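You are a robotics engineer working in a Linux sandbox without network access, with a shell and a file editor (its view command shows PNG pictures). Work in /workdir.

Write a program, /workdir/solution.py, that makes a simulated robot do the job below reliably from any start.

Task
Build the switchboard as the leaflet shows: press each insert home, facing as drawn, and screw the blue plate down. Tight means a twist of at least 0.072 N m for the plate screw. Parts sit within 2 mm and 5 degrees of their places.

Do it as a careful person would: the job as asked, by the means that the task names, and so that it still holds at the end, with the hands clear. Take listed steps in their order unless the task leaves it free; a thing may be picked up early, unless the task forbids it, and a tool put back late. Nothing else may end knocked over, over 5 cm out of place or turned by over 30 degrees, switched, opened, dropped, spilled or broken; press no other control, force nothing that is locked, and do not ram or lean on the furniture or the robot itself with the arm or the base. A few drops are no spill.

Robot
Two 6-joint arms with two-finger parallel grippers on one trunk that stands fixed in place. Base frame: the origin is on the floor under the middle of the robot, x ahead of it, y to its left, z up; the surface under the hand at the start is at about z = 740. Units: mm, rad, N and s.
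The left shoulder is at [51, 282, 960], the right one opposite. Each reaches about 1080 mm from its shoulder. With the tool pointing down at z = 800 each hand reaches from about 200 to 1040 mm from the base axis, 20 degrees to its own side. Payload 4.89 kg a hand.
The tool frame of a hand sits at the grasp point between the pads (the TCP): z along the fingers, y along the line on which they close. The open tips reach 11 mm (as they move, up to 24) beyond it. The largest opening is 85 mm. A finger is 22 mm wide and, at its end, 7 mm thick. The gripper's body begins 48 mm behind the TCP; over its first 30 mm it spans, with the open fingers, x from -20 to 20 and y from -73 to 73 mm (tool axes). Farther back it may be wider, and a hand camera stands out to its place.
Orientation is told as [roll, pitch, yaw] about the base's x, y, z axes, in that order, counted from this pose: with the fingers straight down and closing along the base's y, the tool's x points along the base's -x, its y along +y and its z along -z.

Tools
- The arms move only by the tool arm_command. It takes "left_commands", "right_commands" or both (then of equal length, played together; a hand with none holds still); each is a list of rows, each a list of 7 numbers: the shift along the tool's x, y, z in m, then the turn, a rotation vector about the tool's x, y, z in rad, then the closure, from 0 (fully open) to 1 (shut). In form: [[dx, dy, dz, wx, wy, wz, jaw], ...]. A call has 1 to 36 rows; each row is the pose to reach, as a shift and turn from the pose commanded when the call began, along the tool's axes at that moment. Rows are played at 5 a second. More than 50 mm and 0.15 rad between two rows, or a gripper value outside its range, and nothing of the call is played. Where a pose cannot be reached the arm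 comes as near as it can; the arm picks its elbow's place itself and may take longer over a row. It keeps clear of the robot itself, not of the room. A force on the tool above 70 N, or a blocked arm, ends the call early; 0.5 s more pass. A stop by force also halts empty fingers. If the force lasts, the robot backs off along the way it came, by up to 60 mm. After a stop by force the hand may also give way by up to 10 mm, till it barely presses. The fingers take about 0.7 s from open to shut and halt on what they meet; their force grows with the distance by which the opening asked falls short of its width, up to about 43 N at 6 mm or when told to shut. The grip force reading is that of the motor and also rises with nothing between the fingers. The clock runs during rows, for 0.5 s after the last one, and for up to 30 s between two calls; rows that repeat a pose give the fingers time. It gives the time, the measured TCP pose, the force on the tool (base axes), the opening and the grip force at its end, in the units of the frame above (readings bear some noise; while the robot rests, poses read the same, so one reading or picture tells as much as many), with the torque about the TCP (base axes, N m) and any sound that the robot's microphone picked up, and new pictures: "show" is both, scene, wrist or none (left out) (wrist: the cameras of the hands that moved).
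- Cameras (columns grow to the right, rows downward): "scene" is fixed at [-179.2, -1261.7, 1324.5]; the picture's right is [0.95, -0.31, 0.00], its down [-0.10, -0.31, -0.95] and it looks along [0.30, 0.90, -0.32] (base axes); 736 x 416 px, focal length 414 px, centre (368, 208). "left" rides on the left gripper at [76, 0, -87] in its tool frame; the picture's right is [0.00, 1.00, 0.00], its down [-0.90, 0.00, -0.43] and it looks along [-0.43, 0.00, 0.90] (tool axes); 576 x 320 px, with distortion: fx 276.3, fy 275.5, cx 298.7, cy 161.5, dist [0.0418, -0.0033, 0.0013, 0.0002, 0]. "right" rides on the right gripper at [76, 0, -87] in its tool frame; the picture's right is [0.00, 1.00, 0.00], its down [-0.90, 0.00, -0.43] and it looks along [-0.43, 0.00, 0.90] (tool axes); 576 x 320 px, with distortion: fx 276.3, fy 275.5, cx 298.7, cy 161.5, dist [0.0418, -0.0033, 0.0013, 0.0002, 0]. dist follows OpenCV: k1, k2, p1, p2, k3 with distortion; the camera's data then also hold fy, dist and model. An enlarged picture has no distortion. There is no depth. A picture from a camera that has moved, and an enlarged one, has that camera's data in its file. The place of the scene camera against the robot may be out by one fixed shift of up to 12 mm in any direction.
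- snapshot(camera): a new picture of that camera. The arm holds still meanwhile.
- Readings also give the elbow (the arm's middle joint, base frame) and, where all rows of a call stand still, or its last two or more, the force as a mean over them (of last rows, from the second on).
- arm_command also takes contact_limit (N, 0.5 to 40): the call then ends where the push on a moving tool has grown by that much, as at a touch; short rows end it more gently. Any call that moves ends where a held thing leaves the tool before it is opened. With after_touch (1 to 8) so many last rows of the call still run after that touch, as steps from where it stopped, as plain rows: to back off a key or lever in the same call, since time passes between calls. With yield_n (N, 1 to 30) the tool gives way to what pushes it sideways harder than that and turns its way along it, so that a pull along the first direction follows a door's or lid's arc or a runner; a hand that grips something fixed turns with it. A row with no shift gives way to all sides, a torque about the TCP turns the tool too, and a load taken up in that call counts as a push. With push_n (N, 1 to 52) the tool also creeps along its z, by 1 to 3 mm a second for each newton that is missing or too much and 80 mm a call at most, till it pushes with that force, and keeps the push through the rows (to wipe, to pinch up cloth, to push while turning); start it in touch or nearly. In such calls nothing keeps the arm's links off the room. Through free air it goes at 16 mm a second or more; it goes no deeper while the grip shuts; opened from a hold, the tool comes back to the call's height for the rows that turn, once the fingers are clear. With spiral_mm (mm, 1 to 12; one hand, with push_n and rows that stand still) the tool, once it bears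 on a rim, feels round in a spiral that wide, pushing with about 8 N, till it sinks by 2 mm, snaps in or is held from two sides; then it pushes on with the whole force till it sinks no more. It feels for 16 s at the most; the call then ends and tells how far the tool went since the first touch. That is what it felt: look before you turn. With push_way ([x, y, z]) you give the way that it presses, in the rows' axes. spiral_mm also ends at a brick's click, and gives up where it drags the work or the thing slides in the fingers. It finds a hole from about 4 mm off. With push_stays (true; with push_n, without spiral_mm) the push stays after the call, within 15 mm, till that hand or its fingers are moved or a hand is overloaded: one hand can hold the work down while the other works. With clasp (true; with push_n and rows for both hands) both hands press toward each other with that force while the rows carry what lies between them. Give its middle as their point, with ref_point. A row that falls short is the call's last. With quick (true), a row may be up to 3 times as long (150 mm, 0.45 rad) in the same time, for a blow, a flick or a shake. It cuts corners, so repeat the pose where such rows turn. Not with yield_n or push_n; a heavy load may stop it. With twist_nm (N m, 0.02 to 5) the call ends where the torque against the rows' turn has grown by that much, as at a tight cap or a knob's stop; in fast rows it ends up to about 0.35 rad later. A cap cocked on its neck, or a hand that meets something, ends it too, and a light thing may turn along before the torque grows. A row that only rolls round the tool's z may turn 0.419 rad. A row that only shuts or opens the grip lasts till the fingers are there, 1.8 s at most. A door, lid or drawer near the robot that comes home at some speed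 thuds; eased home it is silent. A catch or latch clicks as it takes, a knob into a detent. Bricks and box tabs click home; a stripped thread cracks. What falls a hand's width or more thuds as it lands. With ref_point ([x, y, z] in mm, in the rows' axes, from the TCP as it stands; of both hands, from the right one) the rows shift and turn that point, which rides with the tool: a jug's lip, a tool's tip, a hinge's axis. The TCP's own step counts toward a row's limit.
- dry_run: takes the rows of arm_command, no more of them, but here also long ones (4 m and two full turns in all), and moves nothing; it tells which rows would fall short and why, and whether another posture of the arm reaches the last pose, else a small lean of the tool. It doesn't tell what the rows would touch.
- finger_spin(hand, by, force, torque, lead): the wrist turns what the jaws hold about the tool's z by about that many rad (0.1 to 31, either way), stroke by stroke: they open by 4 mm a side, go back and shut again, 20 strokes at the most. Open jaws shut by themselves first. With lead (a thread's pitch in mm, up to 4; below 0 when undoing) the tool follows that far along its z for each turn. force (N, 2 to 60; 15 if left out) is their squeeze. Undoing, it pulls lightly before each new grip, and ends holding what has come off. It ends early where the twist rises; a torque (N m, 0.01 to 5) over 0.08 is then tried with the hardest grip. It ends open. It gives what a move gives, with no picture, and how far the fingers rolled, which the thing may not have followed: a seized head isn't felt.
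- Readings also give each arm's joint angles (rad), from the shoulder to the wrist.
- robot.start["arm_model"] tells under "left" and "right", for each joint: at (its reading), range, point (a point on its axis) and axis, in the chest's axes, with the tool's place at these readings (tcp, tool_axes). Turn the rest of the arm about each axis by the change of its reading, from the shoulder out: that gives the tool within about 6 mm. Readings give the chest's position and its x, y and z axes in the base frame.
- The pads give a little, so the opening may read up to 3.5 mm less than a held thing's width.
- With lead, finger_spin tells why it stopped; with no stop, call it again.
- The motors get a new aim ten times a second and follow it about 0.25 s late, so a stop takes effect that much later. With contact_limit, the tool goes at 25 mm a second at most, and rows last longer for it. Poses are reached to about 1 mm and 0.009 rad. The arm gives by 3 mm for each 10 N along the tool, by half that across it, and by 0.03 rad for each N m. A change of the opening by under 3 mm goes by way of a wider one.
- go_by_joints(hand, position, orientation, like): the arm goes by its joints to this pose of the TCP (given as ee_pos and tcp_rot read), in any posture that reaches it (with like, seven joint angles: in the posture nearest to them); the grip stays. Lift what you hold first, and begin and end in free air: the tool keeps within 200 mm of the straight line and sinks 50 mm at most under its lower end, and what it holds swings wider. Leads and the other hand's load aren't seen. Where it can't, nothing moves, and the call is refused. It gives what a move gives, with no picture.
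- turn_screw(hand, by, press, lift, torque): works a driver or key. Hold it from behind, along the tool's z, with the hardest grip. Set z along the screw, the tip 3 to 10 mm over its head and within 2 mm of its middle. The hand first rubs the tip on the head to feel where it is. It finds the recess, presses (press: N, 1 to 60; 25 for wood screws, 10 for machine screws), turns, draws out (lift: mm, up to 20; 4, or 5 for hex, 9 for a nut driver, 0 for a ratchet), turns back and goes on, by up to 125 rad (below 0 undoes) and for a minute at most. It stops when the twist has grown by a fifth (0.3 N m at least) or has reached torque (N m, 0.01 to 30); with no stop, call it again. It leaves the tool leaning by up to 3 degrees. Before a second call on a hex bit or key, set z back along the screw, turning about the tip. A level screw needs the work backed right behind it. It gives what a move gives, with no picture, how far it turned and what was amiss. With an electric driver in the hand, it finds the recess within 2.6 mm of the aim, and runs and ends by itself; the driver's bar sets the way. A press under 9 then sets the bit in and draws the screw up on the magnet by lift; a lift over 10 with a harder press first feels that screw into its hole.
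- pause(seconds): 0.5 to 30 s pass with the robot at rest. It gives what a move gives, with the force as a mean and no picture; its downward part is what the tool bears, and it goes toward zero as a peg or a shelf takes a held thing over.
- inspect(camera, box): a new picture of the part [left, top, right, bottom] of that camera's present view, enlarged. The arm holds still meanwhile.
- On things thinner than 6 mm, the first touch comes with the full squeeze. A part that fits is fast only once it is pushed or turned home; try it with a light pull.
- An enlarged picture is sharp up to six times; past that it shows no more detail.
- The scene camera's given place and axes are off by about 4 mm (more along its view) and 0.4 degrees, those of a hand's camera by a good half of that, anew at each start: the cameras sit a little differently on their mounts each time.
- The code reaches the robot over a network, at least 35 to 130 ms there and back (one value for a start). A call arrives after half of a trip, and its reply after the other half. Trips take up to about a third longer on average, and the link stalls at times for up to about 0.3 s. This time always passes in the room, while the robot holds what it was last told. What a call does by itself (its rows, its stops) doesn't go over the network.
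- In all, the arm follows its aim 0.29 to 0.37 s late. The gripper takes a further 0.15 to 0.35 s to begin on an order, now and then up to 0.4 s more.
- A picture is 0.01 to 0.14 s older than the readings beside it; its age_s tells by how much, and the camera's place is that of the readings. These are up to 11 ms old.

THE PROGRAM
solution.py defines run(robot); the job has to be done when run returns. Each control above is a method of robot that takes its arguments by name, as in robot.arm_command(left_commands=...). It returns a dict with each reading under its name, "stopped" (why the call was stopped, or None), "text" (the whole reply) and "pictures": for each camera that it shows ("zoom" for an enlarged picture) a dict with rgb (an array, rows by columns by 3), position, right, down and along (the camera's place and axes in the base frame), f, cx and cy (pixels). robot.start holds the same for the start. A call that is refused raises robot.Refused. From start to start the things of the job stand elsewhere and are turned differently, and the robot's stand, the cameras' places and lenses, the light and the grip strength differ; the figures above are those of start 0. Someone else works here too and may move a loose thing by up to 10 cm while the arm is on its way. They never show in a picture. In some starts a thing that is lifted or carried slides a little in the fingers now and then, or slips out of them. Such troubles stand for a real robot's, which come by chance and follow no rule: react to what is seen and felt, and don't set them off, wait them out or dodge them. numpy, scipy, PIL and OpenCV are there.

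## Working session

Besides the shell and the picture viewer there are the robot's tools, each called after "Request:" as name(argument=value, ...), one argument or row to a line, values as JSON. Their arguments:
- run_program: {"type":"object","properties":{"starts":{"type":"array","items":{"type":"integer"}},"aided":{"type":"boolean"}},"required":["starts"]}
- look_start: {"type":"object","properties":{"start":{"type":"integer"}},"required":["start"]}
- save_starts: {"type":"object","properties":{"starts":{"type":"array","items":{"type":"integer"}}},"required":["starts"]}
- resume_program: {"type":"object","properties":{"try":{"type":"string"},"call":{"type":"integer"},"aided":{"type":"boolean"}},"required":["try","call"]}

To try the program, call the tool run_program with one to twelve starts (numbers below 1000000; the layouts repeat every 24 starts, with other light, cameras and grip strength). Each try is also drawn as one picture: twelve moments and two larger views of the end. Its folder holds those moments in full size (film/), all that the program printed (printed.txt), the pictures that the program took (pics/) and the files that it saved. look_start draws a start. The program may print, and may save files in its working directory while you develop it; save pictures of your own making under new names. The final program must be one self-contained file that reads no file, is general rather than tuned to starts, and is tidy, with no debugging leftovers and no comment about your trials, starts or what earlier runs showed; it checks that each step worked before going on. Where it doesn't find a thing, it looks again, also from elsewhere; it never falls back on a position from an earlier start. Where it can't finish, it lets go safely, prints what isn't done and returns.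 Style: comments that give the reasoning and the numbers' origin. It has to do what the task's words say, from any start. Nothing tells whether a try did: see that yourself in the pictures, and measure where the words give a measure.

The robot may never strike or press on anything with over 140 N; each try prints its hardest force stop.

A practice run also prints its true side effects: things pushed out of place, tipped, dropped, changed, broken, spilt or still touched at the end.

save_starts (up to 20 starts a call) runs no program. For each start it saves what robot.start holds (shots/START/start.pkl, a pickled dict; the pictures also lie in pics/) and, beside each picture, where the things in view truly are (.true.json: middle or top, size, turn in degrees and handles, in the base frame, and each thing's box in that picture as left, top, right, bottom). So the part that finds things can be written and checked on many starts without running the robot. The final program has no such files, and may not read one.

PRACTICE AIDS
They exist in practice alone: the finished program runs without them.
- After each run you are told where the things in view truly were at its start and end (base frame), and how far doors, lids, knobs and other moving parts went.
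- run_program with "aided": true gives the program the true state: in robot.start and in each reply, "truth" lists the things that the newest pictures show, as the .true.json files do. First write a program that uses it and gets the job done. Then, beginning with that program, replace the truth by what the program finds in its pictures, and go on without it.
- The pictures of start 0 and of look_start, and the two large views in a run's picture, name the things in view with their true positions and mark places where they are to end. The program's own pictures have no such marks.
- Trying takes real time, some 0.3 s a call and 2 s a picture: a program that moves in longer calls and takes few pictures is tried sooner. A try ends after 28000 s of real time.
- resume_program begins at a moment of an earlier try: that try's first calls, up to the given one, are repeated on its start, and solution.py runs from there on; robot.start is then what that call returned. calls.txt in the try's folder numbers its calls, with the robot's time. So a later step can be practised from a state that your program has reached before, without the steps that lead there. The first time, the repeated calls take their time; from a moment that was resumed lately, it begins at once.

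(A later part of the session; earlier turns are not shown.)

View /tmp/a.png

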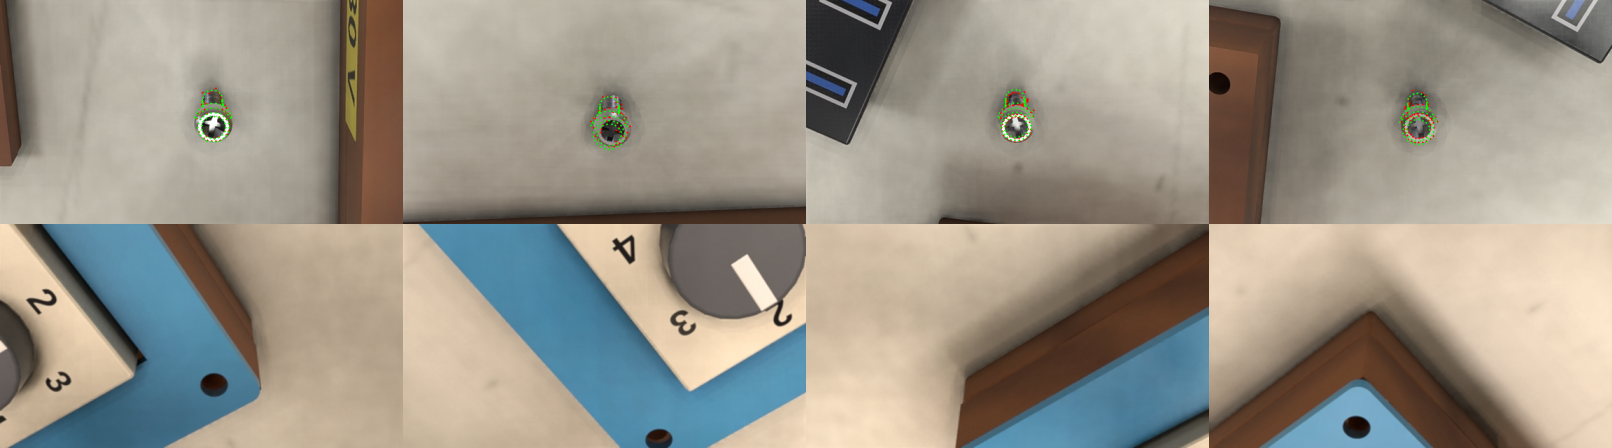

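View /tmp/b.png

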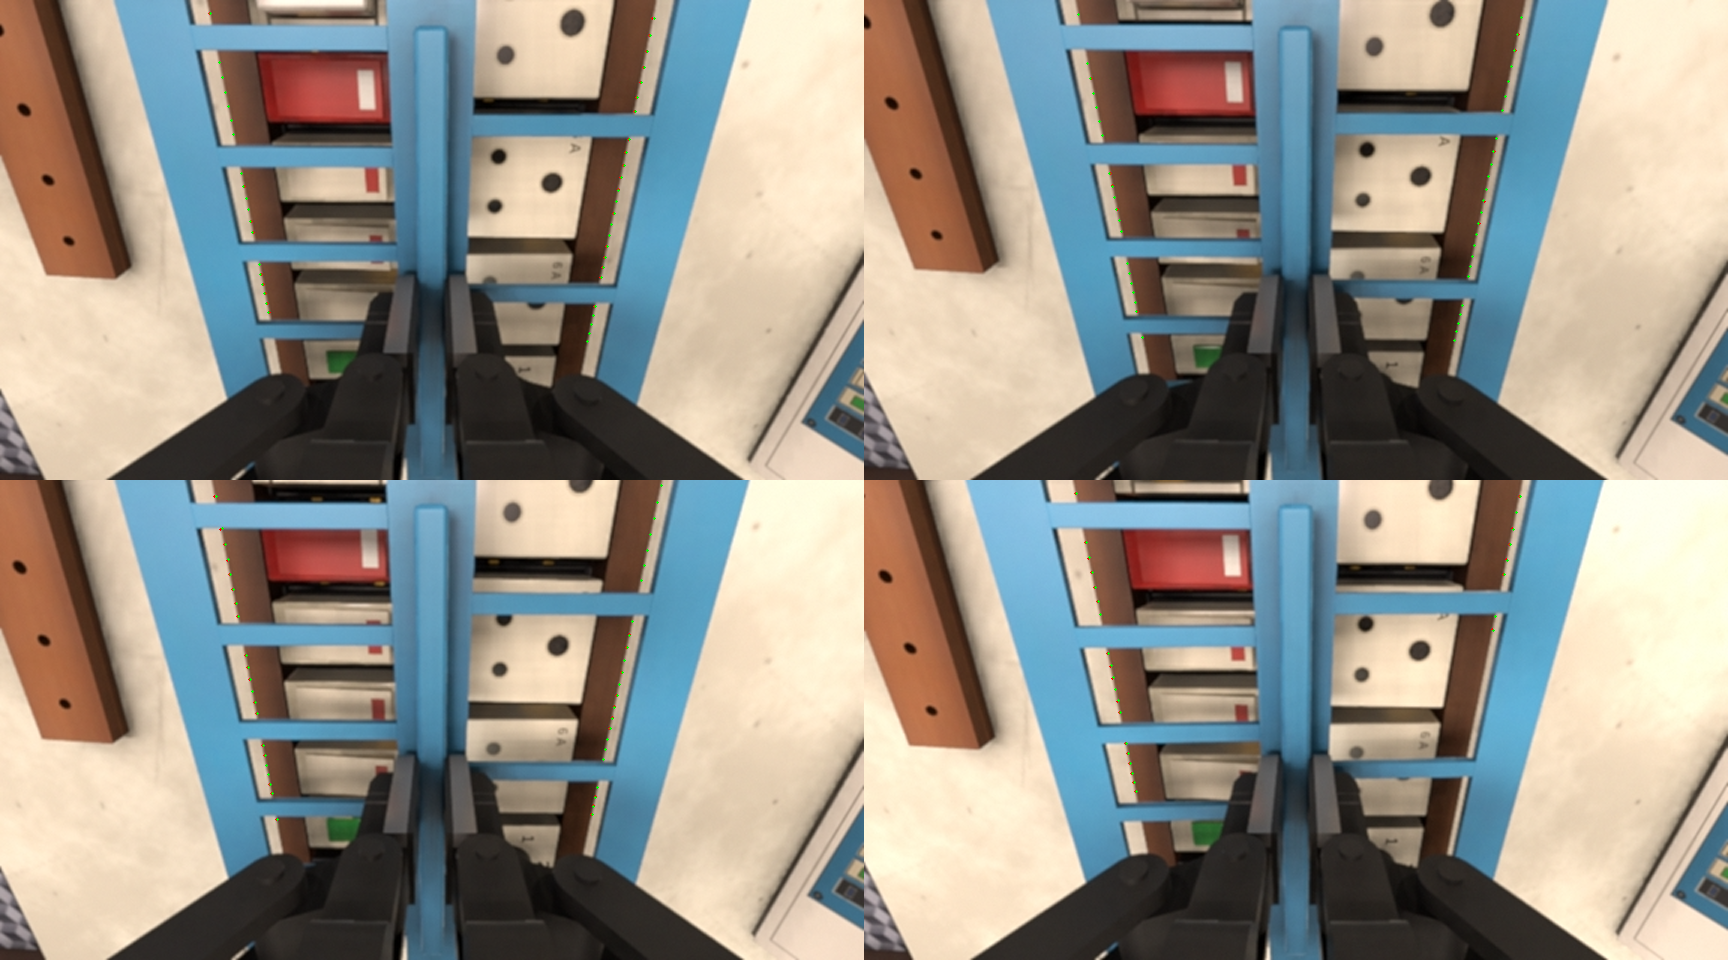

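```bash
cd /workdir && awk '/> install plate/{f=1} f' runs/020_start1/out.txt | grep -v "^ *[0-9]* *rec.*g0\.[0-4]" | cut -c1-230 | head -90; grep -n "screw" runs/020_start1/out.txt | head -20 | cut -c1-150
```

```text
  629 > install plate [(0.0 0.0 34.0 y-0.0 t0.0)]
  629  < plan plate [(0.0 0.0 34.0 y-0.0 t0.0)] 0.00 -> Plan(0.51 right plate(542.8 -388.8 739.0 y1.2 t0.0) w7 [542.8 -388.8 768.5 y1 l0.00] seat(0.0 0.0 34.0 y-0.0 t0.0)) 
  629  > pick Plan(0.51 right plate(542.8 -388.8 739.0 y1.2 t0.0) w7 [542.8 -388.8 768.5 y1 l0.00] seat(0.0 0.0 34.0 y-0.0 t0.0))
  644     rec [v102] plate (543.2 -389.3 739.5 y1.2 t0.0) d [ 0.4 -0.5  0.5] 0.0 g0.98
  649   < servo (543.2 -389.3 769.0 y1.2 t180.0) 0.60 0.02 -> None [-0.1  0.1  0.4]
  649     fit [v103] plate (543.4 -389.5 739.8 y1.2 t0.0) d [ 0.2 -0.2  0.4] 0.0 g0.98
  649   < servo (543.4 -389.5 769.4 y1.2 t180.0) 1.00 0.04 -> None [-0.3  0.3  0. ]
  651   < grip 0 -> None [543.2 -389.2 769.4 y1 l0.00] F[ 0.5 -1.  -0.8] w8.0  
  651     fit [v104] plate (543.1 -389.5 739.8 y0.8 t0.3) d [-0.2 -0.2  0. ] 0.0 g0.95
  653   < comes_up right -> True 
  653  > lay_plate right (0.0 0.0 34.0 y-0.0 t0.0)
  656  ! lay_plate it left the fingers
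The plate: it left the fingers; trying again.
  656  > recover
  657  > seek plate(570.8 -234.6 803.3 y-54.4 t0.3)
  669      fit [v105 v106 v107] base (592.1 -133.0 739.4 y-90.8 t0.0) d [-0.3 -0.1 -0.4] 0.1 g0.79
  669   < track_board [v105 v106 v107] -> True (592.1 -133.0 739.4 y-90.8 t0.0)
  669   < guesses [v105 v106 v107] plate [ 570.8 -234.6  740. ] -> [(554.6 -321.5 733.9 y-22.1 t3.1)] 
  710   < measure plate(555.5 -321.7 735.1 y-22.0 t2.9) -> 0.19 
  730      fit [v112 v113 v114] base (592.0 -132.7 739.3 y-90.8 t0.0) d [-0.1  0.3 -0.1] 0.0 g0.78
  730   < track_board [v112 v113 v114] -> True (592.0 -132.7 739.3 y-90.8 t0.0)
  730      rec [v112 v113 v114] plate (553.7 -322.1 758.8 y-21.9 t15.5) d [-7.7  3.8  6.5] 177.0 g0.70
  730   < guesses [v112 v113 v114] plate [ 570.8 -234.6  740. ] -> [(553.7 -322.1 758.8 y-21.9 t15.5) (553.7 -319.1 750.6 y-21.0 t6.8)] 
  768      rec [v115 v116 v117 v118] plate (553.7 -322.3 759.3 y-21.9 t15.7) d [ 0.  -0.2  0.5] 0.2 g0.68
  768   < measure plate(553.7 -322.3 759.3 y-21.9 t15.7) -> 0.68 
  768  < plan plate [(0.0 0.0 34.0 y-0.0 t0.0)] 0.00 -> Plan(1.56 right plate(553.7 -322.3 759.3 y-21.9 t15.7) w7 [550.7 -329.7 787.8 y-22 l0.27] seat(0.0 0.0 34.0 y-0.0 t0.0)) 
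  768  > pick Plan(1.56 right plate(553.7 -322.3 759.3 y-21.9 t15.7) w7 [550.7 -329.7 787.8 y-22 l0.27] seat(0.0 0.0 34.0 y-0.0 t0.0))
  779     rec [v119] plate (553.9 -322.5 759.6 y-21.9 t15.7) d [ 0.2 -0.1  0.4] 0.0 g0.81
  788   < servo (550.9 -329.9 788.1 y-21.9 t164.3) 0.60 0.02 -> None [-0.3  0.2  0.7]
  788     fit [v120] plate (553.6 -322.8 759.4 y-21.9 t15.7) d [-0.2 -0.4 -0.2] 0.0 g0.88
  789   < servo (550.6 -330.2 787.9 y-21.9 t164.3) 1.00 0.04 -> None [ 0.7 -0.5 -0.2]
  791   < grip 0 -> None [551.3 -330.7 787.7 y-22 l0.27] F[-0.1 -0.2  0.1] w7.9  
  791     fit [v121] plate (553.6 -323.3 759.4 y-21.8 t15.6) d [ 0.1 -0.2  0. ] 0.0 g0.87
  792   < comes_up right -> True 
  792  > lay_plate right (0.0 0.0 34.0 y-0.0 t0.0)
  796      fit [v122] plate (592.4 -132.6 819.2 y-90.8 t0.4) d [0.1 0.1 0.1] 0.1 g0.79
  796      fit [v122] plate (592.4 -132.6 819.2 y-90.8 t0.4) d [0.1 0.1 4.1] 0.1 g0.79
  796   < check_hold right -> None [ 0.7 -0.  29.3 -0.1  0.1 -0.1]
  796      fit [v123] base (591.5 -138.7 739.4 y-90.8 t0.0) d [ 0.1 -0.   0.1] 0.0 g0.79
  796   < track_board [v123] -> True (591.5 -138.7 739.4 y-90.8 t0.0)
  800   < servo (591.6 -139.4 826.7 y-90.8 t179.9) 0.40 0.00 8 -> None [-0.2 -0.2  0.1]
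  810   < servo (591.6 -139.4 815.7 y-90.8 t179.9) 0.40 0.00 8 -> None [ 0.1 -0.  -0.1]
  812   < push 6 10 -> None [591.8 -139.3 815.5 y-90 l0.01] F[0.4 0.3 3.8] w8.4  
  815      fit [v124] plate (591.3 -139.4 819.3 y-91.1 t3.0) d [0.3 0.2 0.8] 2.8 g0.88
  815      fit [v124] plate (591.4 -139.5 818.8 y-91.0 t2.6) d [0.4 0.  4.3] 2.5 g0.74
  815   < check_hold right -> None [ 0.8  0.  28.5  2.7 -0.4  0.3]
  815      fit [v125] base (591.5 -144.7 739.5 y-90.8 t0.0) d [-0.   0.   0.2] 0.0 g0.52
  815   < track_board [v125] -> True (591.5 -144.7 739.5 y-90.8 t0.0)
  827   < servo (590.1 -145.7 826.0 y-90.5 t177.3) 0.40 0.00 8 -> None [ 0.4 -0.5  0.3]
  837   < servo (590.1 -145.7 815.0 y-90.5 t177.3) 0.40 0.00 8 -> None [ 0.3 -0.4  0.6]
  840   < push 6 10 -> None [590.0 -146.3 815.7 y-90 l0.05] F[0.6 0.  5.9] w8.2  
  842      fit [v126] plate (591.3 -143.7 820.6 y-90.6 t3.8) d [-0.5  0.5  1.4] 4.0 g0.84
  842      fit [v126] plate (591.3 -144.1 820.1 y-90.6 t2.1) d [-0.5  0.2  4.8] 2.3 g0.57
  842   < check_hold right -> None [ 1.7 -0.4 27.1  2.5  3.5  0.2]
  842      fit [v127] base (591.4 -151.8 739.5 y-90.8 t0.0) d [-0.1 -1.1 -0. ] 0.0 g0.63
  842   < track_board [v127] -> True (591.4 -151.8 739.5 y-90.8 t0.0)
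  846   < servo (590.6 -151.8 824.6 y-90.5 t175.7) 0.40 0.00 8 -> None [ 0.3  0.3 -0.6]
  847  ! lay_plate the right arm stopped short (stopped in row 4 (right hand): the force on the tool changed by as much as was asked; the commanded pose now lies on the row's line, as far along as the tool got)
The plate: the right arm stopped short (stopped in row 4 (right hand): the force on the tool changed by as much as was asked; the commanded pose now lies on the row's line, as far along as the tool got); trying again.
  847  > recover
  847   > set_down right (740.0 160.0 740.0 y30.0 t0.0)
  852       fit [v128] plate (740.5 160.2 795.3 y30.2 t1.0) d [ 0.5 -0.4  0.5] 1.2 g0.94
  852       fit [v128] plate (740.5 160.2 795.3 y30.2 t1.0) d [ 0.5 -0.4  4.4] 1.2 g0.94
  852    < check_hold right -> None [ 1.5 -0.9 26.6  1.6  4.3 -0.1]
  856    < servo (739.5 159.8 769.7 y30.0 t175.4) 2 0.05 -> None [-0.4 -0.   0.3]
  859    < push 3 10 -> None [739.2 160.1 766.9 y30 l0.08] F[0.5 0.1 2.2] w7.9  
  862    < push 3 10 -> None [739.5 160.3 766.9 y30 l0.08] F[0.2 0.1 2. ] w7.9  
  864    < grip 15.00 -> None [739.4 159.7 766.9 y30 l0.07] F[0.2 0.7 2.8] w15.5  
  868  < plan plate [(0.0 0.0 34.0 y-0.0 t0.0)] 0.30 -> Plan(0.20 right plate(740.2 160.4 740.0 y30.0 t0.0) w7 [740.2 160.4 769.6 y30 l0.00] seat(0.0 0.0 34.0 y-0.0 t0.0)) 
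  868  > pick Plan(0.20 right plate(740.2 160.4 740.0 y30.0 t0.0) w7 [740.2 160.4 769.6 y30 l0.00] seat(0.0 0.0 34.0 y-0.0 t0.0))
  870     rec [v129] plate (740.7 158.8 739.8 y29.6 t0.0) d [ 0.4 -1.6 -0.2] 0.4 g0.97
  875   < servo (740.7 158.8 769.4 y29.6 t180.0) 0.60 0.02 -> None [-0.2 -0.5  0. ]
  875     fit [v130] plate (740.5 158.7 740.0 y29.6 t0.0) d [-0.2 -0.1  0.1] 0.0 g0.97
  875   < servo (740.5 158.7 769.5 y29.6 t180.0) 1.00 0.04 -> None [ 0.  -0.4 -0.1]
  877   < grip 0 -> None [740.5 158.2 769.2 y30 l0.01] F[ 0.  -1.   2.2] w7.8  
  877     fit [v131] plate (741.1 157.9 740.0 y29.6 t0.4) d [ 0.2 -0.5  0. ] 0.1 g0.91
  879   < comes_up right -> True 
  879  > lay_plate right (0.0 0.0 34.0 y-0.0 t0.0)
  884      fit [v132] plate (591.1 -151.4 819.8 y-90.7 t0.3) d [0.4 0.2 0.1] 0.6 g0.80
  884      fit [v132] plate (591.1 -151.4 819.8 y-90.7 t0.3) d [0.3 0.2 4.1] 0.6 g0.80
  884   < check_hold right -> None [ 0.1 -0.2 29.2 -0.2  0.5  0.1]
  884      fit [v133] base (591.2 -156.9 739.6 y-90.7 t0.0) d [-0.2  0.9  0.1] 0.0 g0.55
  884   < track_board [v133] -> True (591.2 -156.9 739.6 y-90.7 t0.0)
  888   < servo (591.5 -156.7 826.8 y-90.6 t179.4) 0.40 0.00 8 -> None [-0.2 -0.   0.5]
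  889  ! lay_plate the right arm stopped short (stopped in row 3 (right hand): the force on the tool changed by as much as was asked; the commanded pose now lies on the row's line, as far along as the tool got)
The plate: the right arm stopped short (stopped in row 3 (right hand): the force on the tool changed by as much as was asked; the commanded pose now lies on the row's line, as far along as the tool got); trying again.
  889  > recover
  889   > set_down right (740.0 160.0 740.0 y30.0 t0.0)
  894       fit [v134] plate (739.4 158.5 793.3 y30.2 t0.8) d [ 0.3 -0.2 -0.1] 0.6 g0.94
  894       fit [v134] plate (739.4 158.5 793.3 y30.2 t0.8) d [ 0.3 -0.2  3.9] 0.6 g0.94
34:  100    rec [v6 v7 v8 v9 v15 v16] screw (449.7 27.2 740.0 y-0.0 t0.0) d [-1.5  0.2  0. ] 0.0 g0.79
35:  100    rec [v6 v7 v8 v9 v15 v16] screw (512.0 81.8 740.0 y-0.0 t0.0) d [-0.4  0.9  0. ] 0.0 g0.76
36:  100    rec [v6 v7 v8 v9 v15 v16] screw (434.3 -218.7 740.0 y-0.0 t0.0) d [-1.3  1.5  0. ] 0.0 g0.76
37:  100    rec [v6 v7 v8 v9 v15 v16] screw (598.3 -276.8 740.0 y-0.0 t0.0) d [-0.5  1.   0. ] 0.0 g0.74
38:  100    rec [v6 v7 v8 v9 v15 v16] screw (671.7 -22.3 740.0 y-0.0 t0.0) d [-1.5 -0.1  0. ] 0.0 g0.45
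39:  100    rec [v6 v7 v8 v9 v15 v16] screw (815.5 -16.7 740.0 y-0.0 t0.0) d [-0.5  1.9 -0. ] 0.0 g0.58
40:  100    rec [v6 v7 v8 v9 v15 v16] screw (708.1 149.4 740.0 y-0.0 t0.0) d [-2.3  2.4  0. ] 0.0 g0.36
41:  100    rec [v6 v7 v8 v9 v15 v16] screw (875.7 56.0 740.0 y-0.0 t0.0) d [ 3.3 -1.   0. ] 0.0 g0.37
42:  138     rec [v19 v20] screw (450.6 27.6 740.0 y-0.0 t0.0) d [1.  0.4 0. ] 0.0 g0.57
43:  138  < measure screw(450.6 27.6 740.0 y-0.0 t0.0) -> 0.57 
44:  145     rec [v21 v22] screw (512.0 82.1 740.0 y-0.0 t0.0) d [-0.1  0.3 -0. ] 0.0 g0.62
45:  145  < measure screw(512.0 82.1 740.0 y-0.0 t0.0) -> 0.62 
46:  154     rec [v23 v24] screw (435.2 -218.3 740.0 y-0.0 t0.0) d [0.9 0.4 0. ] 0.0 g0.50
47:  154  < measure screw(435.2 -218.3 740.0 y-0.0 t0.0) -> 0.50 
48:  161     rec [v25 v26] screw (599.1 -276.8 740.0 y-0.0 t0.0) d [0.9 0.1 0. ] 0.0 g0.58
49:  161  < measure screw(599.1 -276.8 740.0 y-0.0 t0.0) -> 0.58 
706:Stopped: the plate could not be put in.  Not put in: plate, screw, screw, screw, screw.  Screws tight: 0 of 4.
```

```bash
cd /workdir && awk '/> install charging/{f=1} /> install fuse bridge/{f=0} f' runs/020_start4/out.txt | grep -v "^ *[0-9]* *rec.*g0\.[0-4]" | grep -v "servo\|track_board" | cut -c1-210 | head -130; grep -n "screw" runs/020_start4/out.txt | head -20 | cut -c1-150
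```

```text
  556 > install charging outlet [(87.0 -34.0 14.0 y-0.0 t0.0)]
  556  < plan charging outlet [(87.0 -34.0 14.0 y-0.0 t0.0)] 0.00 -> Plan(0.13 left charging outlet(587.6 196.6 740.0 y12.6 t0.0) w45 [587.6 196.6 784.2 y13 l0.00] seat(87.0 -34.0 14.0 y-0.0 t0.0)) 
  556  > pick Plan(0.13 left charging outlet(587.6 196.6 740.0 y12.6 t0.0) w45 [587.6 196.6 784.2 y13 l0.00] seat(87.0 -34.0 14.0 y-0.0 t0.0))
  560     rec [v91] charging outlet (587.4 196.6 740.0 y12.6 t0.0) d [-0.2  0.   0. ] 0.0 g0.98
  566     fit [v92] charging outlet (587.7 196.8 740.0 y12.6 t0.0) d [ 0.2  0.2 -0. ] 0.1 g0.98
  568   < grip 0 -> None [587.0 196.7 784.9 y13 l0.00] F[-0.5  0.4  2.6] w44.8  
  568     fit [v93] charging outlet (587.2 197.1 740.0 y12.9 t0.2) d [-0.4  0.2  0. ] 0.3 g0.94
  570   < comes_up left -> True 
  570  > press_in left (87.0 -34.0 14.0 y-0.0 t0.0)
  574      fit [v94] charging outlet (540.4 -180.1 806.5 y-93.0 t1.4) d [-1.1  0.1  1. ] 1.6 g0.95
  574      fit [v94] charging outlet (540.8 -180.3 801.2 y-93.0 t0.7) d [-0.6  0.  -0.3] 0.9 g0.37
  574   < check_hold left -> None [-0.  -0.8 43.8 -0.   1.6 -0.3]
  574      fit [v95] base (580.9 -96.4 739.9 y-92.7 t0.0) d [-0.2  0.2  0.2] 0.0 g0.97
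  578      fit [v95 v96] base (581.0 -96.2 739.9 y-92.7 t0.0) d [-0.1 -0.2  0.1] 0.0 g0.98
  586   < push 12 12 -> None [544.6 -180.8 808.1 y-93 l0.04] F[ 0.2  0.  10.5] w44.8  
  590   < push 12 12 -> None [544.5 -180.9 808.1 y-93 l0.04] F[-1.3 -0.5 10.1] w44.8  
  593   < push 20 12 -> None [544.3 -179.9 806.8 y-93 l0.04] F[-1.9  1.9 19.4] w44.8  
  595   < comes_up left -> True 
  598      fit [v97] charging outlet (542.6 -182.2 804.3 y-92.7 t2.7) d [ 0.1 -0.   0.6] 2.2 g0.92
  598      fit [v97] charging outlet (542.4 -184.5 804.4 y-92.7 t11.5) d [ 0.1 -0.   4.4] 11.0 g0.47
  598   < check_hold left -> None [-0.  -0.8 43.8 -0.   1.6 -0.3]
  598      fit [v98] base (581.0 -96.4 739.7 y-92.7 t0.0) d [-0.  -0.2 -0.2] 0.0 g0.97
  602      fit [v98 v99] base (580.9 -96.3 739.7 y-92.6 t0.0) d [-0.1 -0.3 -0. ] 0.0 g0.98
  608   < push 12 12 -> None [544.3 -180.4 807.1 y-93 l0.04] F[-0.5  0.4 11.7] w44.8  
  611   < push 12 12 -> None [544.4 -180.5 807.1 y-93 l0.03] F[-0.2  2.  11. ] w44.8  
  614   < push 20 12 -> None [544.2 -179.4 806.3 y-93 l0.04] F[-0.1  2.3 19.7] w44.8  
  617   < comes_up left -> True 
  620      fit [v100] charging outlet (542.0 -182.6 805.1 y-92.8 t4.0) d [ 0.3 -0.   1.3] 3.9 g0.91
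  620      fit [v100] charging outlet (541.8 -182.7 799.7 y-92.8 t4.5) d [ 0.1 -0.  -0.1] 4.4 g0.34
  620   < check_hold left -> None [-1.1 -0.5 42.5  0.  -2.4 -0.3]
  620      fit [v101] base (581.1 -96.5 739.7 y-92.7 t0.0) d [ 0.2 -0.1  0. ] 0.0 g0.97
  623      fit [v101 v102] base (581.1 -96.3 739.8 y-92.7 t0.0) d [-0.  -0.   0.1] 0.0 g0.98
  631   < push 12 12 -> None [543.5 -182.4 807.3 y-93 l0.04] F[ 0.3  1.2 11.5] w44.8  
  634   < push 12 12 -> None [543.5 -182.5 807.3 y-93 l0.04] F[ 0.2  0.5 11.2] w44.8  
  637   < push 20 12 -> None [543.7 -181.7 806.3 y-93 l0.03] F[ 1.2  0.7 18.5] w44.8  
  639   < comes_up left -> True 
  641  ! press_in it does not snap in
The charging outlet: it does not snap in; trying again.
  641  > recover
  641   > set_down left (660.0 120.0 740.0 y-0.0 t0.0)
  645   ! set_down it left the fingers
While getting clear: it left the fingers
  647  > seek charging outlet(660.7 116.6 797.7 y-0.2 t0.1)
  662      fit [v103 v104 v105] base (581.3 -96.2 740.4 y-92.8 t0.0) d [0.3 0.6 0.6] 0.1 g0.98
  662      rec [v103 v104 v105] charging outlet (735.9 89.1 750.8 y12.5 t90.0) d [ 0.1 -0.6  0. ] 2.5 g0.60
  662      rec [v103 v104 v105] charging outlet (748.3 91.2 770.0 y12.8 t180.0) d [-2.2 -3.6  0. ] 7.2 g0.60
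  662      rec [v103 v104 v105] charging outlet (736.0 89.1 750.1 y-167.3 t87.8) d [-0.7 -0.2  0.6] 176.8 g0.60
  662      rec [v103 v104 v105] charging outlet (735.9 89.1 750.7 y-167.4 t89.5) d [-1.3 -0.5  1.4] 14.5 g0.60
  662      rec [v103 v104 v105] charging outlet (735.9 89.1 750.5 y12.7 t88.7) d [-1.6  0.   2.6] 13.0 g0.60
  662   < guesses [v103 v104 v105] charging outlet [660.7 116.6 740. ] -> [(735.9 89.1 750.8 y12.5 t90.0) (735.9 89.1 750.7 y-167.4 t89.5) (735.9 89.1 750.5 y12.7 t88.7) (736.0 89.1 750.1 y-167.3 t87.8) (748.3 
  698   < measure charging outlet(735.9 89.1 750.8 y12.4 t90.0) -> 0.33 
  721   < measure charging outlet(746.8 91.6 770.0 y11.9 t180.0) -> 0.49 
  744   < measure charging outlet(733.5 100.4 762.3 y101.4 t90.0) -> 0.37 
  744  < plan charging outlet [(87.0 -34.0 14.0 y-0.0 t0.0)] 0.00 -> Plan(12.85 left charging outlet(746.8 91.6 770.0 y11.9 t180.0) w45 [734.3 89.0 765.8 y-168 l0.87] spot(647.0 127.5 750.8 y150.0 t90.0)) 
  744  > pick Plan(12.85 left charging outlet(746.8 91.6 770.0 y11.9 t180.0) w45 [734.3 89.0 765.8 y-168 l0.87] spot(647.0 127.5 750.8 y150.0 t90.0))
  764     rec [v118] charging outlet (746.9 91.6 770.0 y12.2 t180.0) d [ 0.1 -0.  -0. ] 0.3 g0.55
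  772     fit [v119] charging outlet (746.9 90.3 770.0 y12.1 t180.0) d [-0.  -1.2  0. ] 0.1 g0.59
  775   < grip 0 -> None [734.4 88.1 765.5 y-168 l0.88] F[ 0.3  0.2 -0.5] w44.8  
  775     fit [v120] charging outlet (746.9 90.7 770.1 y12.2 t179.6) d [ 0.1 -0.1  0. ] 0.1 g0.52
  776   < comes_up left -> True 
  776  > set_down left (647.0 127.5 750.8 y150.0 t90.0)
  784      fit [v121] charging outlet (647.4 127.8 804.8 y150.2 t85.3) d [0.4 0.6 0.3] 4.6 g0.50
  784      fit [v121] charging outlet (647.4 128.0 801.3 y150.2 t87.9) d [0.4 0.8 0.2] 2.0 g0.75
  784   < check_hold left -> None [  14.5    0.9   10.2 -161.7    0.2  -78.9]
  796   < push 3 10 -> None [650.9 124.1 772.8 y-30 l0.65] F[ 0.5 -0.3  3. ] w44.8  
  799   < grip 52.60 -> None [650.9 124.2 773.0 y-30 l0.65] F[-0.5 -0.6 -0.8] w53.4  
  801  < plan charging outlet [(87.0 -34.0 14.0 y-0.0 t0.0)] 0.00 -> Plan(9.39 left charging outlet(646.7 127.7 750.8 y150.0 t90.0) w45 [659.7 120.2 767.5 y-30 l0.00] spot(647.0 127.5 750.8 y-30.0 t90.0)) 
  801  > pick Plan(9.39 left charging outlet(646.7 127.7 750.8 y150.0 t90.0) w45 [659.7 120.2 767.5 y-30 l0.00] spot(647.0 127.5 750.8 y-30.0 t90.0))
  820     rec [v122] charging outlet (648.7 123.7 750.8 y-30.4 t90.0) d [ 1.9 -4.1 -0. ] 0.4 g0.50
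  826     fit [v123] charging outlet (650.7 121.6 750.8 y-30.2 t90.0) d [ 2.1 -2.1 -0. ] 0.2 g0.60
  829   < grip 0 -> None [663.5 114.2 767.6 y-30 l0.01] F[ 0.2 -0.4 -0.8] w44.7  
  829     fit [v124] charging outlet (651.9 120.5 750.9 y-30.1 t90.3) d [ 1.3 -1.1 -0. ] 0.0 g0.60
  831   < comes_up left -> True 
  831  > set_down left (647.0 127.5 750.8 y-30.0 t90.0)
  833      fit [v125] charging outlet (646.5 126.1 809.1 y-30.1 t103.4) d [-0.1 -0.2  0.2] 13.7 g0.75
  833      fit [v125] charging outlet (646.5 126.3 800.5 y-30.2 t77.7) d [-0.  -0.   2.3] 12.1 g0.79
  833   ! check_hold it has swung in the fingers
  833  ! set_down it has swung in the fingers
The charging outlet: it has swung in the fingers; trying again.
  833  > recover
  833   > set_down left (647.0 127.5 750.8 y-30.0 t90.0)
  835       fit [v126] charging outlet (647.3 128.1 805.8 y-29.9 t90.5) d [-0.1 -0.1 -0.7] 0.3 g0.78
  835       fit [v126] charging outlet (647.3 128.1 805.8 y-29.9 t90.5) d [-0.1 -0.1  3.3] 0.3 g0.78
  835    < check_hold left -> None [12.8 -0.3 21.6 -0.  77.9  0. ]
  842    < push 3 10 -> None [662.3 118.8 768.7 y-30 l0.21] F[ 0.3 -0.7  2.4] w44.7  
  845    < push 3 10 -> None [662.4 118.7 768.7 y-30 l0.21] F[ 0.5 -0.1  2. ] w44.7  
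  848    < grip 52.60 -> None [662.7 119.0 768.0 y-30 l0.21] F[ 0.1 -0.3 -0.1] w53.2  
  851  < plan charging outlet [(87.0 -34.0 14.0 y-0.0 t0.0)] 0.30 -> Plan(9.45 left charging outlet(647.5 126.9 750.8 y-30.0 t90.0) w45 [660.5 119.4 767.5 y-30 l0.00] spot(647.0 127.5 750.8 y-30.0 t90.0)) 
  851  > pick Plan(9.45 left charging outlet(647.5 126.9 750.8 y-30.0 t90.0) w45 [660.5 119.4 767.5 y-30 l0.00] spot(647.0 127.5 750.8 y-30.0 t90.0))
  874     fit [v128] charging outlet (642.0 132.0 750.8 y-29.0 t90.0) d [ 1.7 -0.1  0. ] 1.3 g0.42
  878   < grip 0 -> None [655.1 124.9 768.0 y-29 l0.00] F[-0.2  0.1  0.1] w44.9  
  878     fit [v129] charging outlet (643.7 130.9 750.8 y-29.3 t89.9) d [ 1.6 -1.3 -0. ] 0.2 g0.71
  880   < comes_up left -> True 
  880  > set_down left (647.0 127.5 750.8 y-30.0 t90.0)
  882      fit [v130] charging outlet (649.4 127.8 801.4 y-29.8 t75.4) d [-0.  -0.1 -0.5] 14.5 g0.79
  882      fit [v130] charging outlet (649.4 127.8 801.3 y-29.8 t75.4) d [-0.  -0.1  3.5] 14.5 g0.79
  882   ! check_hold it has swung in the fingers
  882  ! set_down it has swung in the fingers
The charging outlet: it has swung in the fingers; trying again.
  882  > recover
  882   > set_down left (647.0 127.5 750.8 y-30.0 t90.0)
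  884       fit [v131] charging outlet (647.0 127.5 806.1 y-30.2 t90.0) d [ 0.   0.  -0.5] 0.1 g0.79
  884       fit [v131] charging outlet (647.0 127.5 806.1 y-30.2 t90.0) d [0.  0.  3.5] 0.1 g0.79
  884    < check_hold left -> None [12.4 -0.4 21.4 -0.1 75.5  0.1]
  891    < push 3 10 -> None [662.3 118.4 769.6 y-30 l0.25] F[-0.1  0.4  2.2] w44.9  
  894    < push 3 10 -> None [662.3 118.4 769.6 y-30 l0.25] F[0.7 0.8 2.3] w44.9  
  897    < grip 52.60 -> None [662.1 118.5 768.8 y-30 l0.25] F[ 0.3  0.  -0.1] w52.9  
  900  < plan charging outlet [(87.0 -34.0 14.0 y-0.0 t0.0)] 0.60 -> Plan(9.63 left charging outlet(647.0 126.7 750.8 y-30.0 t90.0) w45 [660.0 119.2 772.5 y-30 l0.00] spot(647.0 127.5 750.8 y-30.0 t90.0)) 
  900  > pick Plan(9.63 left charging outlet(647.0 126.7 750.8 y-30.0 t90.0) w45 [660.0 119.2 772.5 y-30 l0.00] spot(647.0 127.5 750.8 y-30.0 t90.0))
  924     fit [v133] charging outlet (642.4 131.0 750.8 y-30.1 t90.0) d [ 2.7 -1.4  0. ] 0.1 g0.53
  928   < grip 0 -> None [654.6 123.9 773.1 y-30 l0.00] F[ 0.   0.6 -0.3] w44.9  
  928     fit [v134] charging outlet (643.3 129.8 750.8 y-30.0 t90.0) d [ 0.9 -1.1 -0. ] 0.1 g0.52
  929   < comes_up left -> True 
  929  > set_down left (647.0 127.5 750.8 y-30.0 t90.0)
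  932      fit [v135] charging outlet (647.5 127.1 797.9 y-29.9 t74.3) d [ 0.1  0.1 -3.4] 15.7 g0.73
  932      fit [v135] charging outlet (647.5 127.1 797.9 y-29.9 t74.3) d [0.1 0.1 0.6] 15.7 g0.73
  932   ! check_hold it has swung in the fingers
  932  ! set_down it has swung in the fingers
The charging outlet: it has swung in the fingers; trying again.
  932  > recover
  932   > set_down left (645.0 120.0 750.8 y-0.0 t90.0)
  935       fit [v136] charging outlet (645.7 121.1 804.6 y-0.3 t92.5) d [ 0.   0.2 -2. ] 2.0 g0.76
  935       fit [v136] charging outlet (645.7 121.0 804.6 y-0.3 t92.5) d [0.  0.2 2. ] 2.0 g0.76
  935    < check_hold left -> None [11.8 -0.3 31.1  0.1 76.3 -0.1]
  944    < push 3 10 -> None [664.8 119.8 776.6 y-0 l0.24] F[-1.3 -0.6  1.7] w44.9  
  947    < push 3 10 -> None [664.9 119.8 776.6 y-0 l0.24] F[0.2 0.2 2.8] w44.9  
  950    < grip 52.60 -> None [664.3 120.2 775.3 y-0 l0.24] F[-0.9 -0.6  0.2] w53.0  
  953  < plan charging outlet [(87.0 -34.0 14.0 y-0.0 t0.0)] 0.90 -> Plan(9.69 left charging outlet(646.1 119.5 750.8 y-0.0 t90.0) w45 [661.1 119.5 767.5 y180 l0.00] spot(673.0 112.5 750.8 y-30.0 t90.0)) 
  953  > pick Plan(9.69 left charging outlet(646.1 119.5 750.8 y-0.0 t90.0) w45 [661.1 119.5 767.5 y180 l0.00] spot(673.0 112.5 750.8 y-30.0 t90.0))
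  978     rec [v137] charging outlet (670.4 118.2 750.8 y-179.1 t90.0) d [-5.6 -1.5 -0. ] 180.0 g0.53
32:  139    rec [v6 v7 v8 v9 v15 v16] screw (577.2 137.1 740.0 y-0.0 t0.0) d [-1.   1.4  0. ] 0.0 g0.61
33:  139    rec [v6 v7 v8 v9 v15 v16] screw (466.2 -144.7 740.0 y-0.0 t0.0) d [-0.4  4.  -0. ] 0.0 g0.56
34:  139    rec [v6 v7 v8 v9 v15 v16] screw (456.2 -175.7 740.0 y-0.0 t0.0) d [0.3 3.  0. ] 0.0 g0.72
35:  139    rec [v6 v7 v8 v9 v15 v16] screw (665.0 60.8 740.0 y-0.0 t0.0) d [-4.4 -0.5 -0. ] 0.0 g0.41
36:  139    rec [v6 v7 v8 v9 v15 v16] screw (849.3 -256.0 740.0 y-0.0 t0.0) d [3.5 3.1 0. ] 0.0 g0.31
37:  139    rec [v6 v7 v8 v9 v15 v16] screw (741.5 100.8 740.0 y-0.0 t0.0) d [-3.5 -2.5  0. ] 0.0 g0.35
38:  162     rec [v21 v22] screw (577.4 136.4 740.0 y-0.0 t0.0) d [ 0.2 -0.6 -0. ] 0.0 g0.53
39:  162  < measure screw(577.4 136.4 740.0 y-0.0 t0.0) -> 0.53 
40:  171     rec [v23 v24] screw (456.0 -175.9 740.0 y-0.0 t0.0) d [-0.2 -0.3 -0. ] 0.0 g0.51
41:  171  < measure screw(456.0 -175.9 740.0 y-0.0 t0.0) -> 0.51 
42:  179     rec [v25 v26] screw (466.7 -145.1 740.0 y-0.0 t0.0) d [ 0.5 -0.4  0. ] 0.0 g0.57
43:  179  < measure screw(466.7 -145.1 740.0 y-0.0 t0.0) -> 0.57 
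44:  187     rec [v27 v28] screw (663.2 61.6 740.0 y-0.0 t0.0) d [-1.8  0.7 -0. ] 0.0 g0.23
45:  187  < measure screw(663.2 61.6 740.0 y-0.0 t0.0) -> 0.00 
46:  196     rec [v29 v30] screw (740.8 100.8 740.0 y-0.0 t0.0) d [-0.7  0.   0. ] 0.0 g0.00
47:  196  < measure screw(740.8 100.8 740.0 y-0.0 t0.0) -> 0.00 
48:  196  < measure screw(849.3 -256.0 740.0 y-0.0 t0.0) -> 0.00 
1058:Stopped: the plate could not be put in.  Not put in: plate, screw, screw, screw, screw.  Screws tight: 0 of 4.
```

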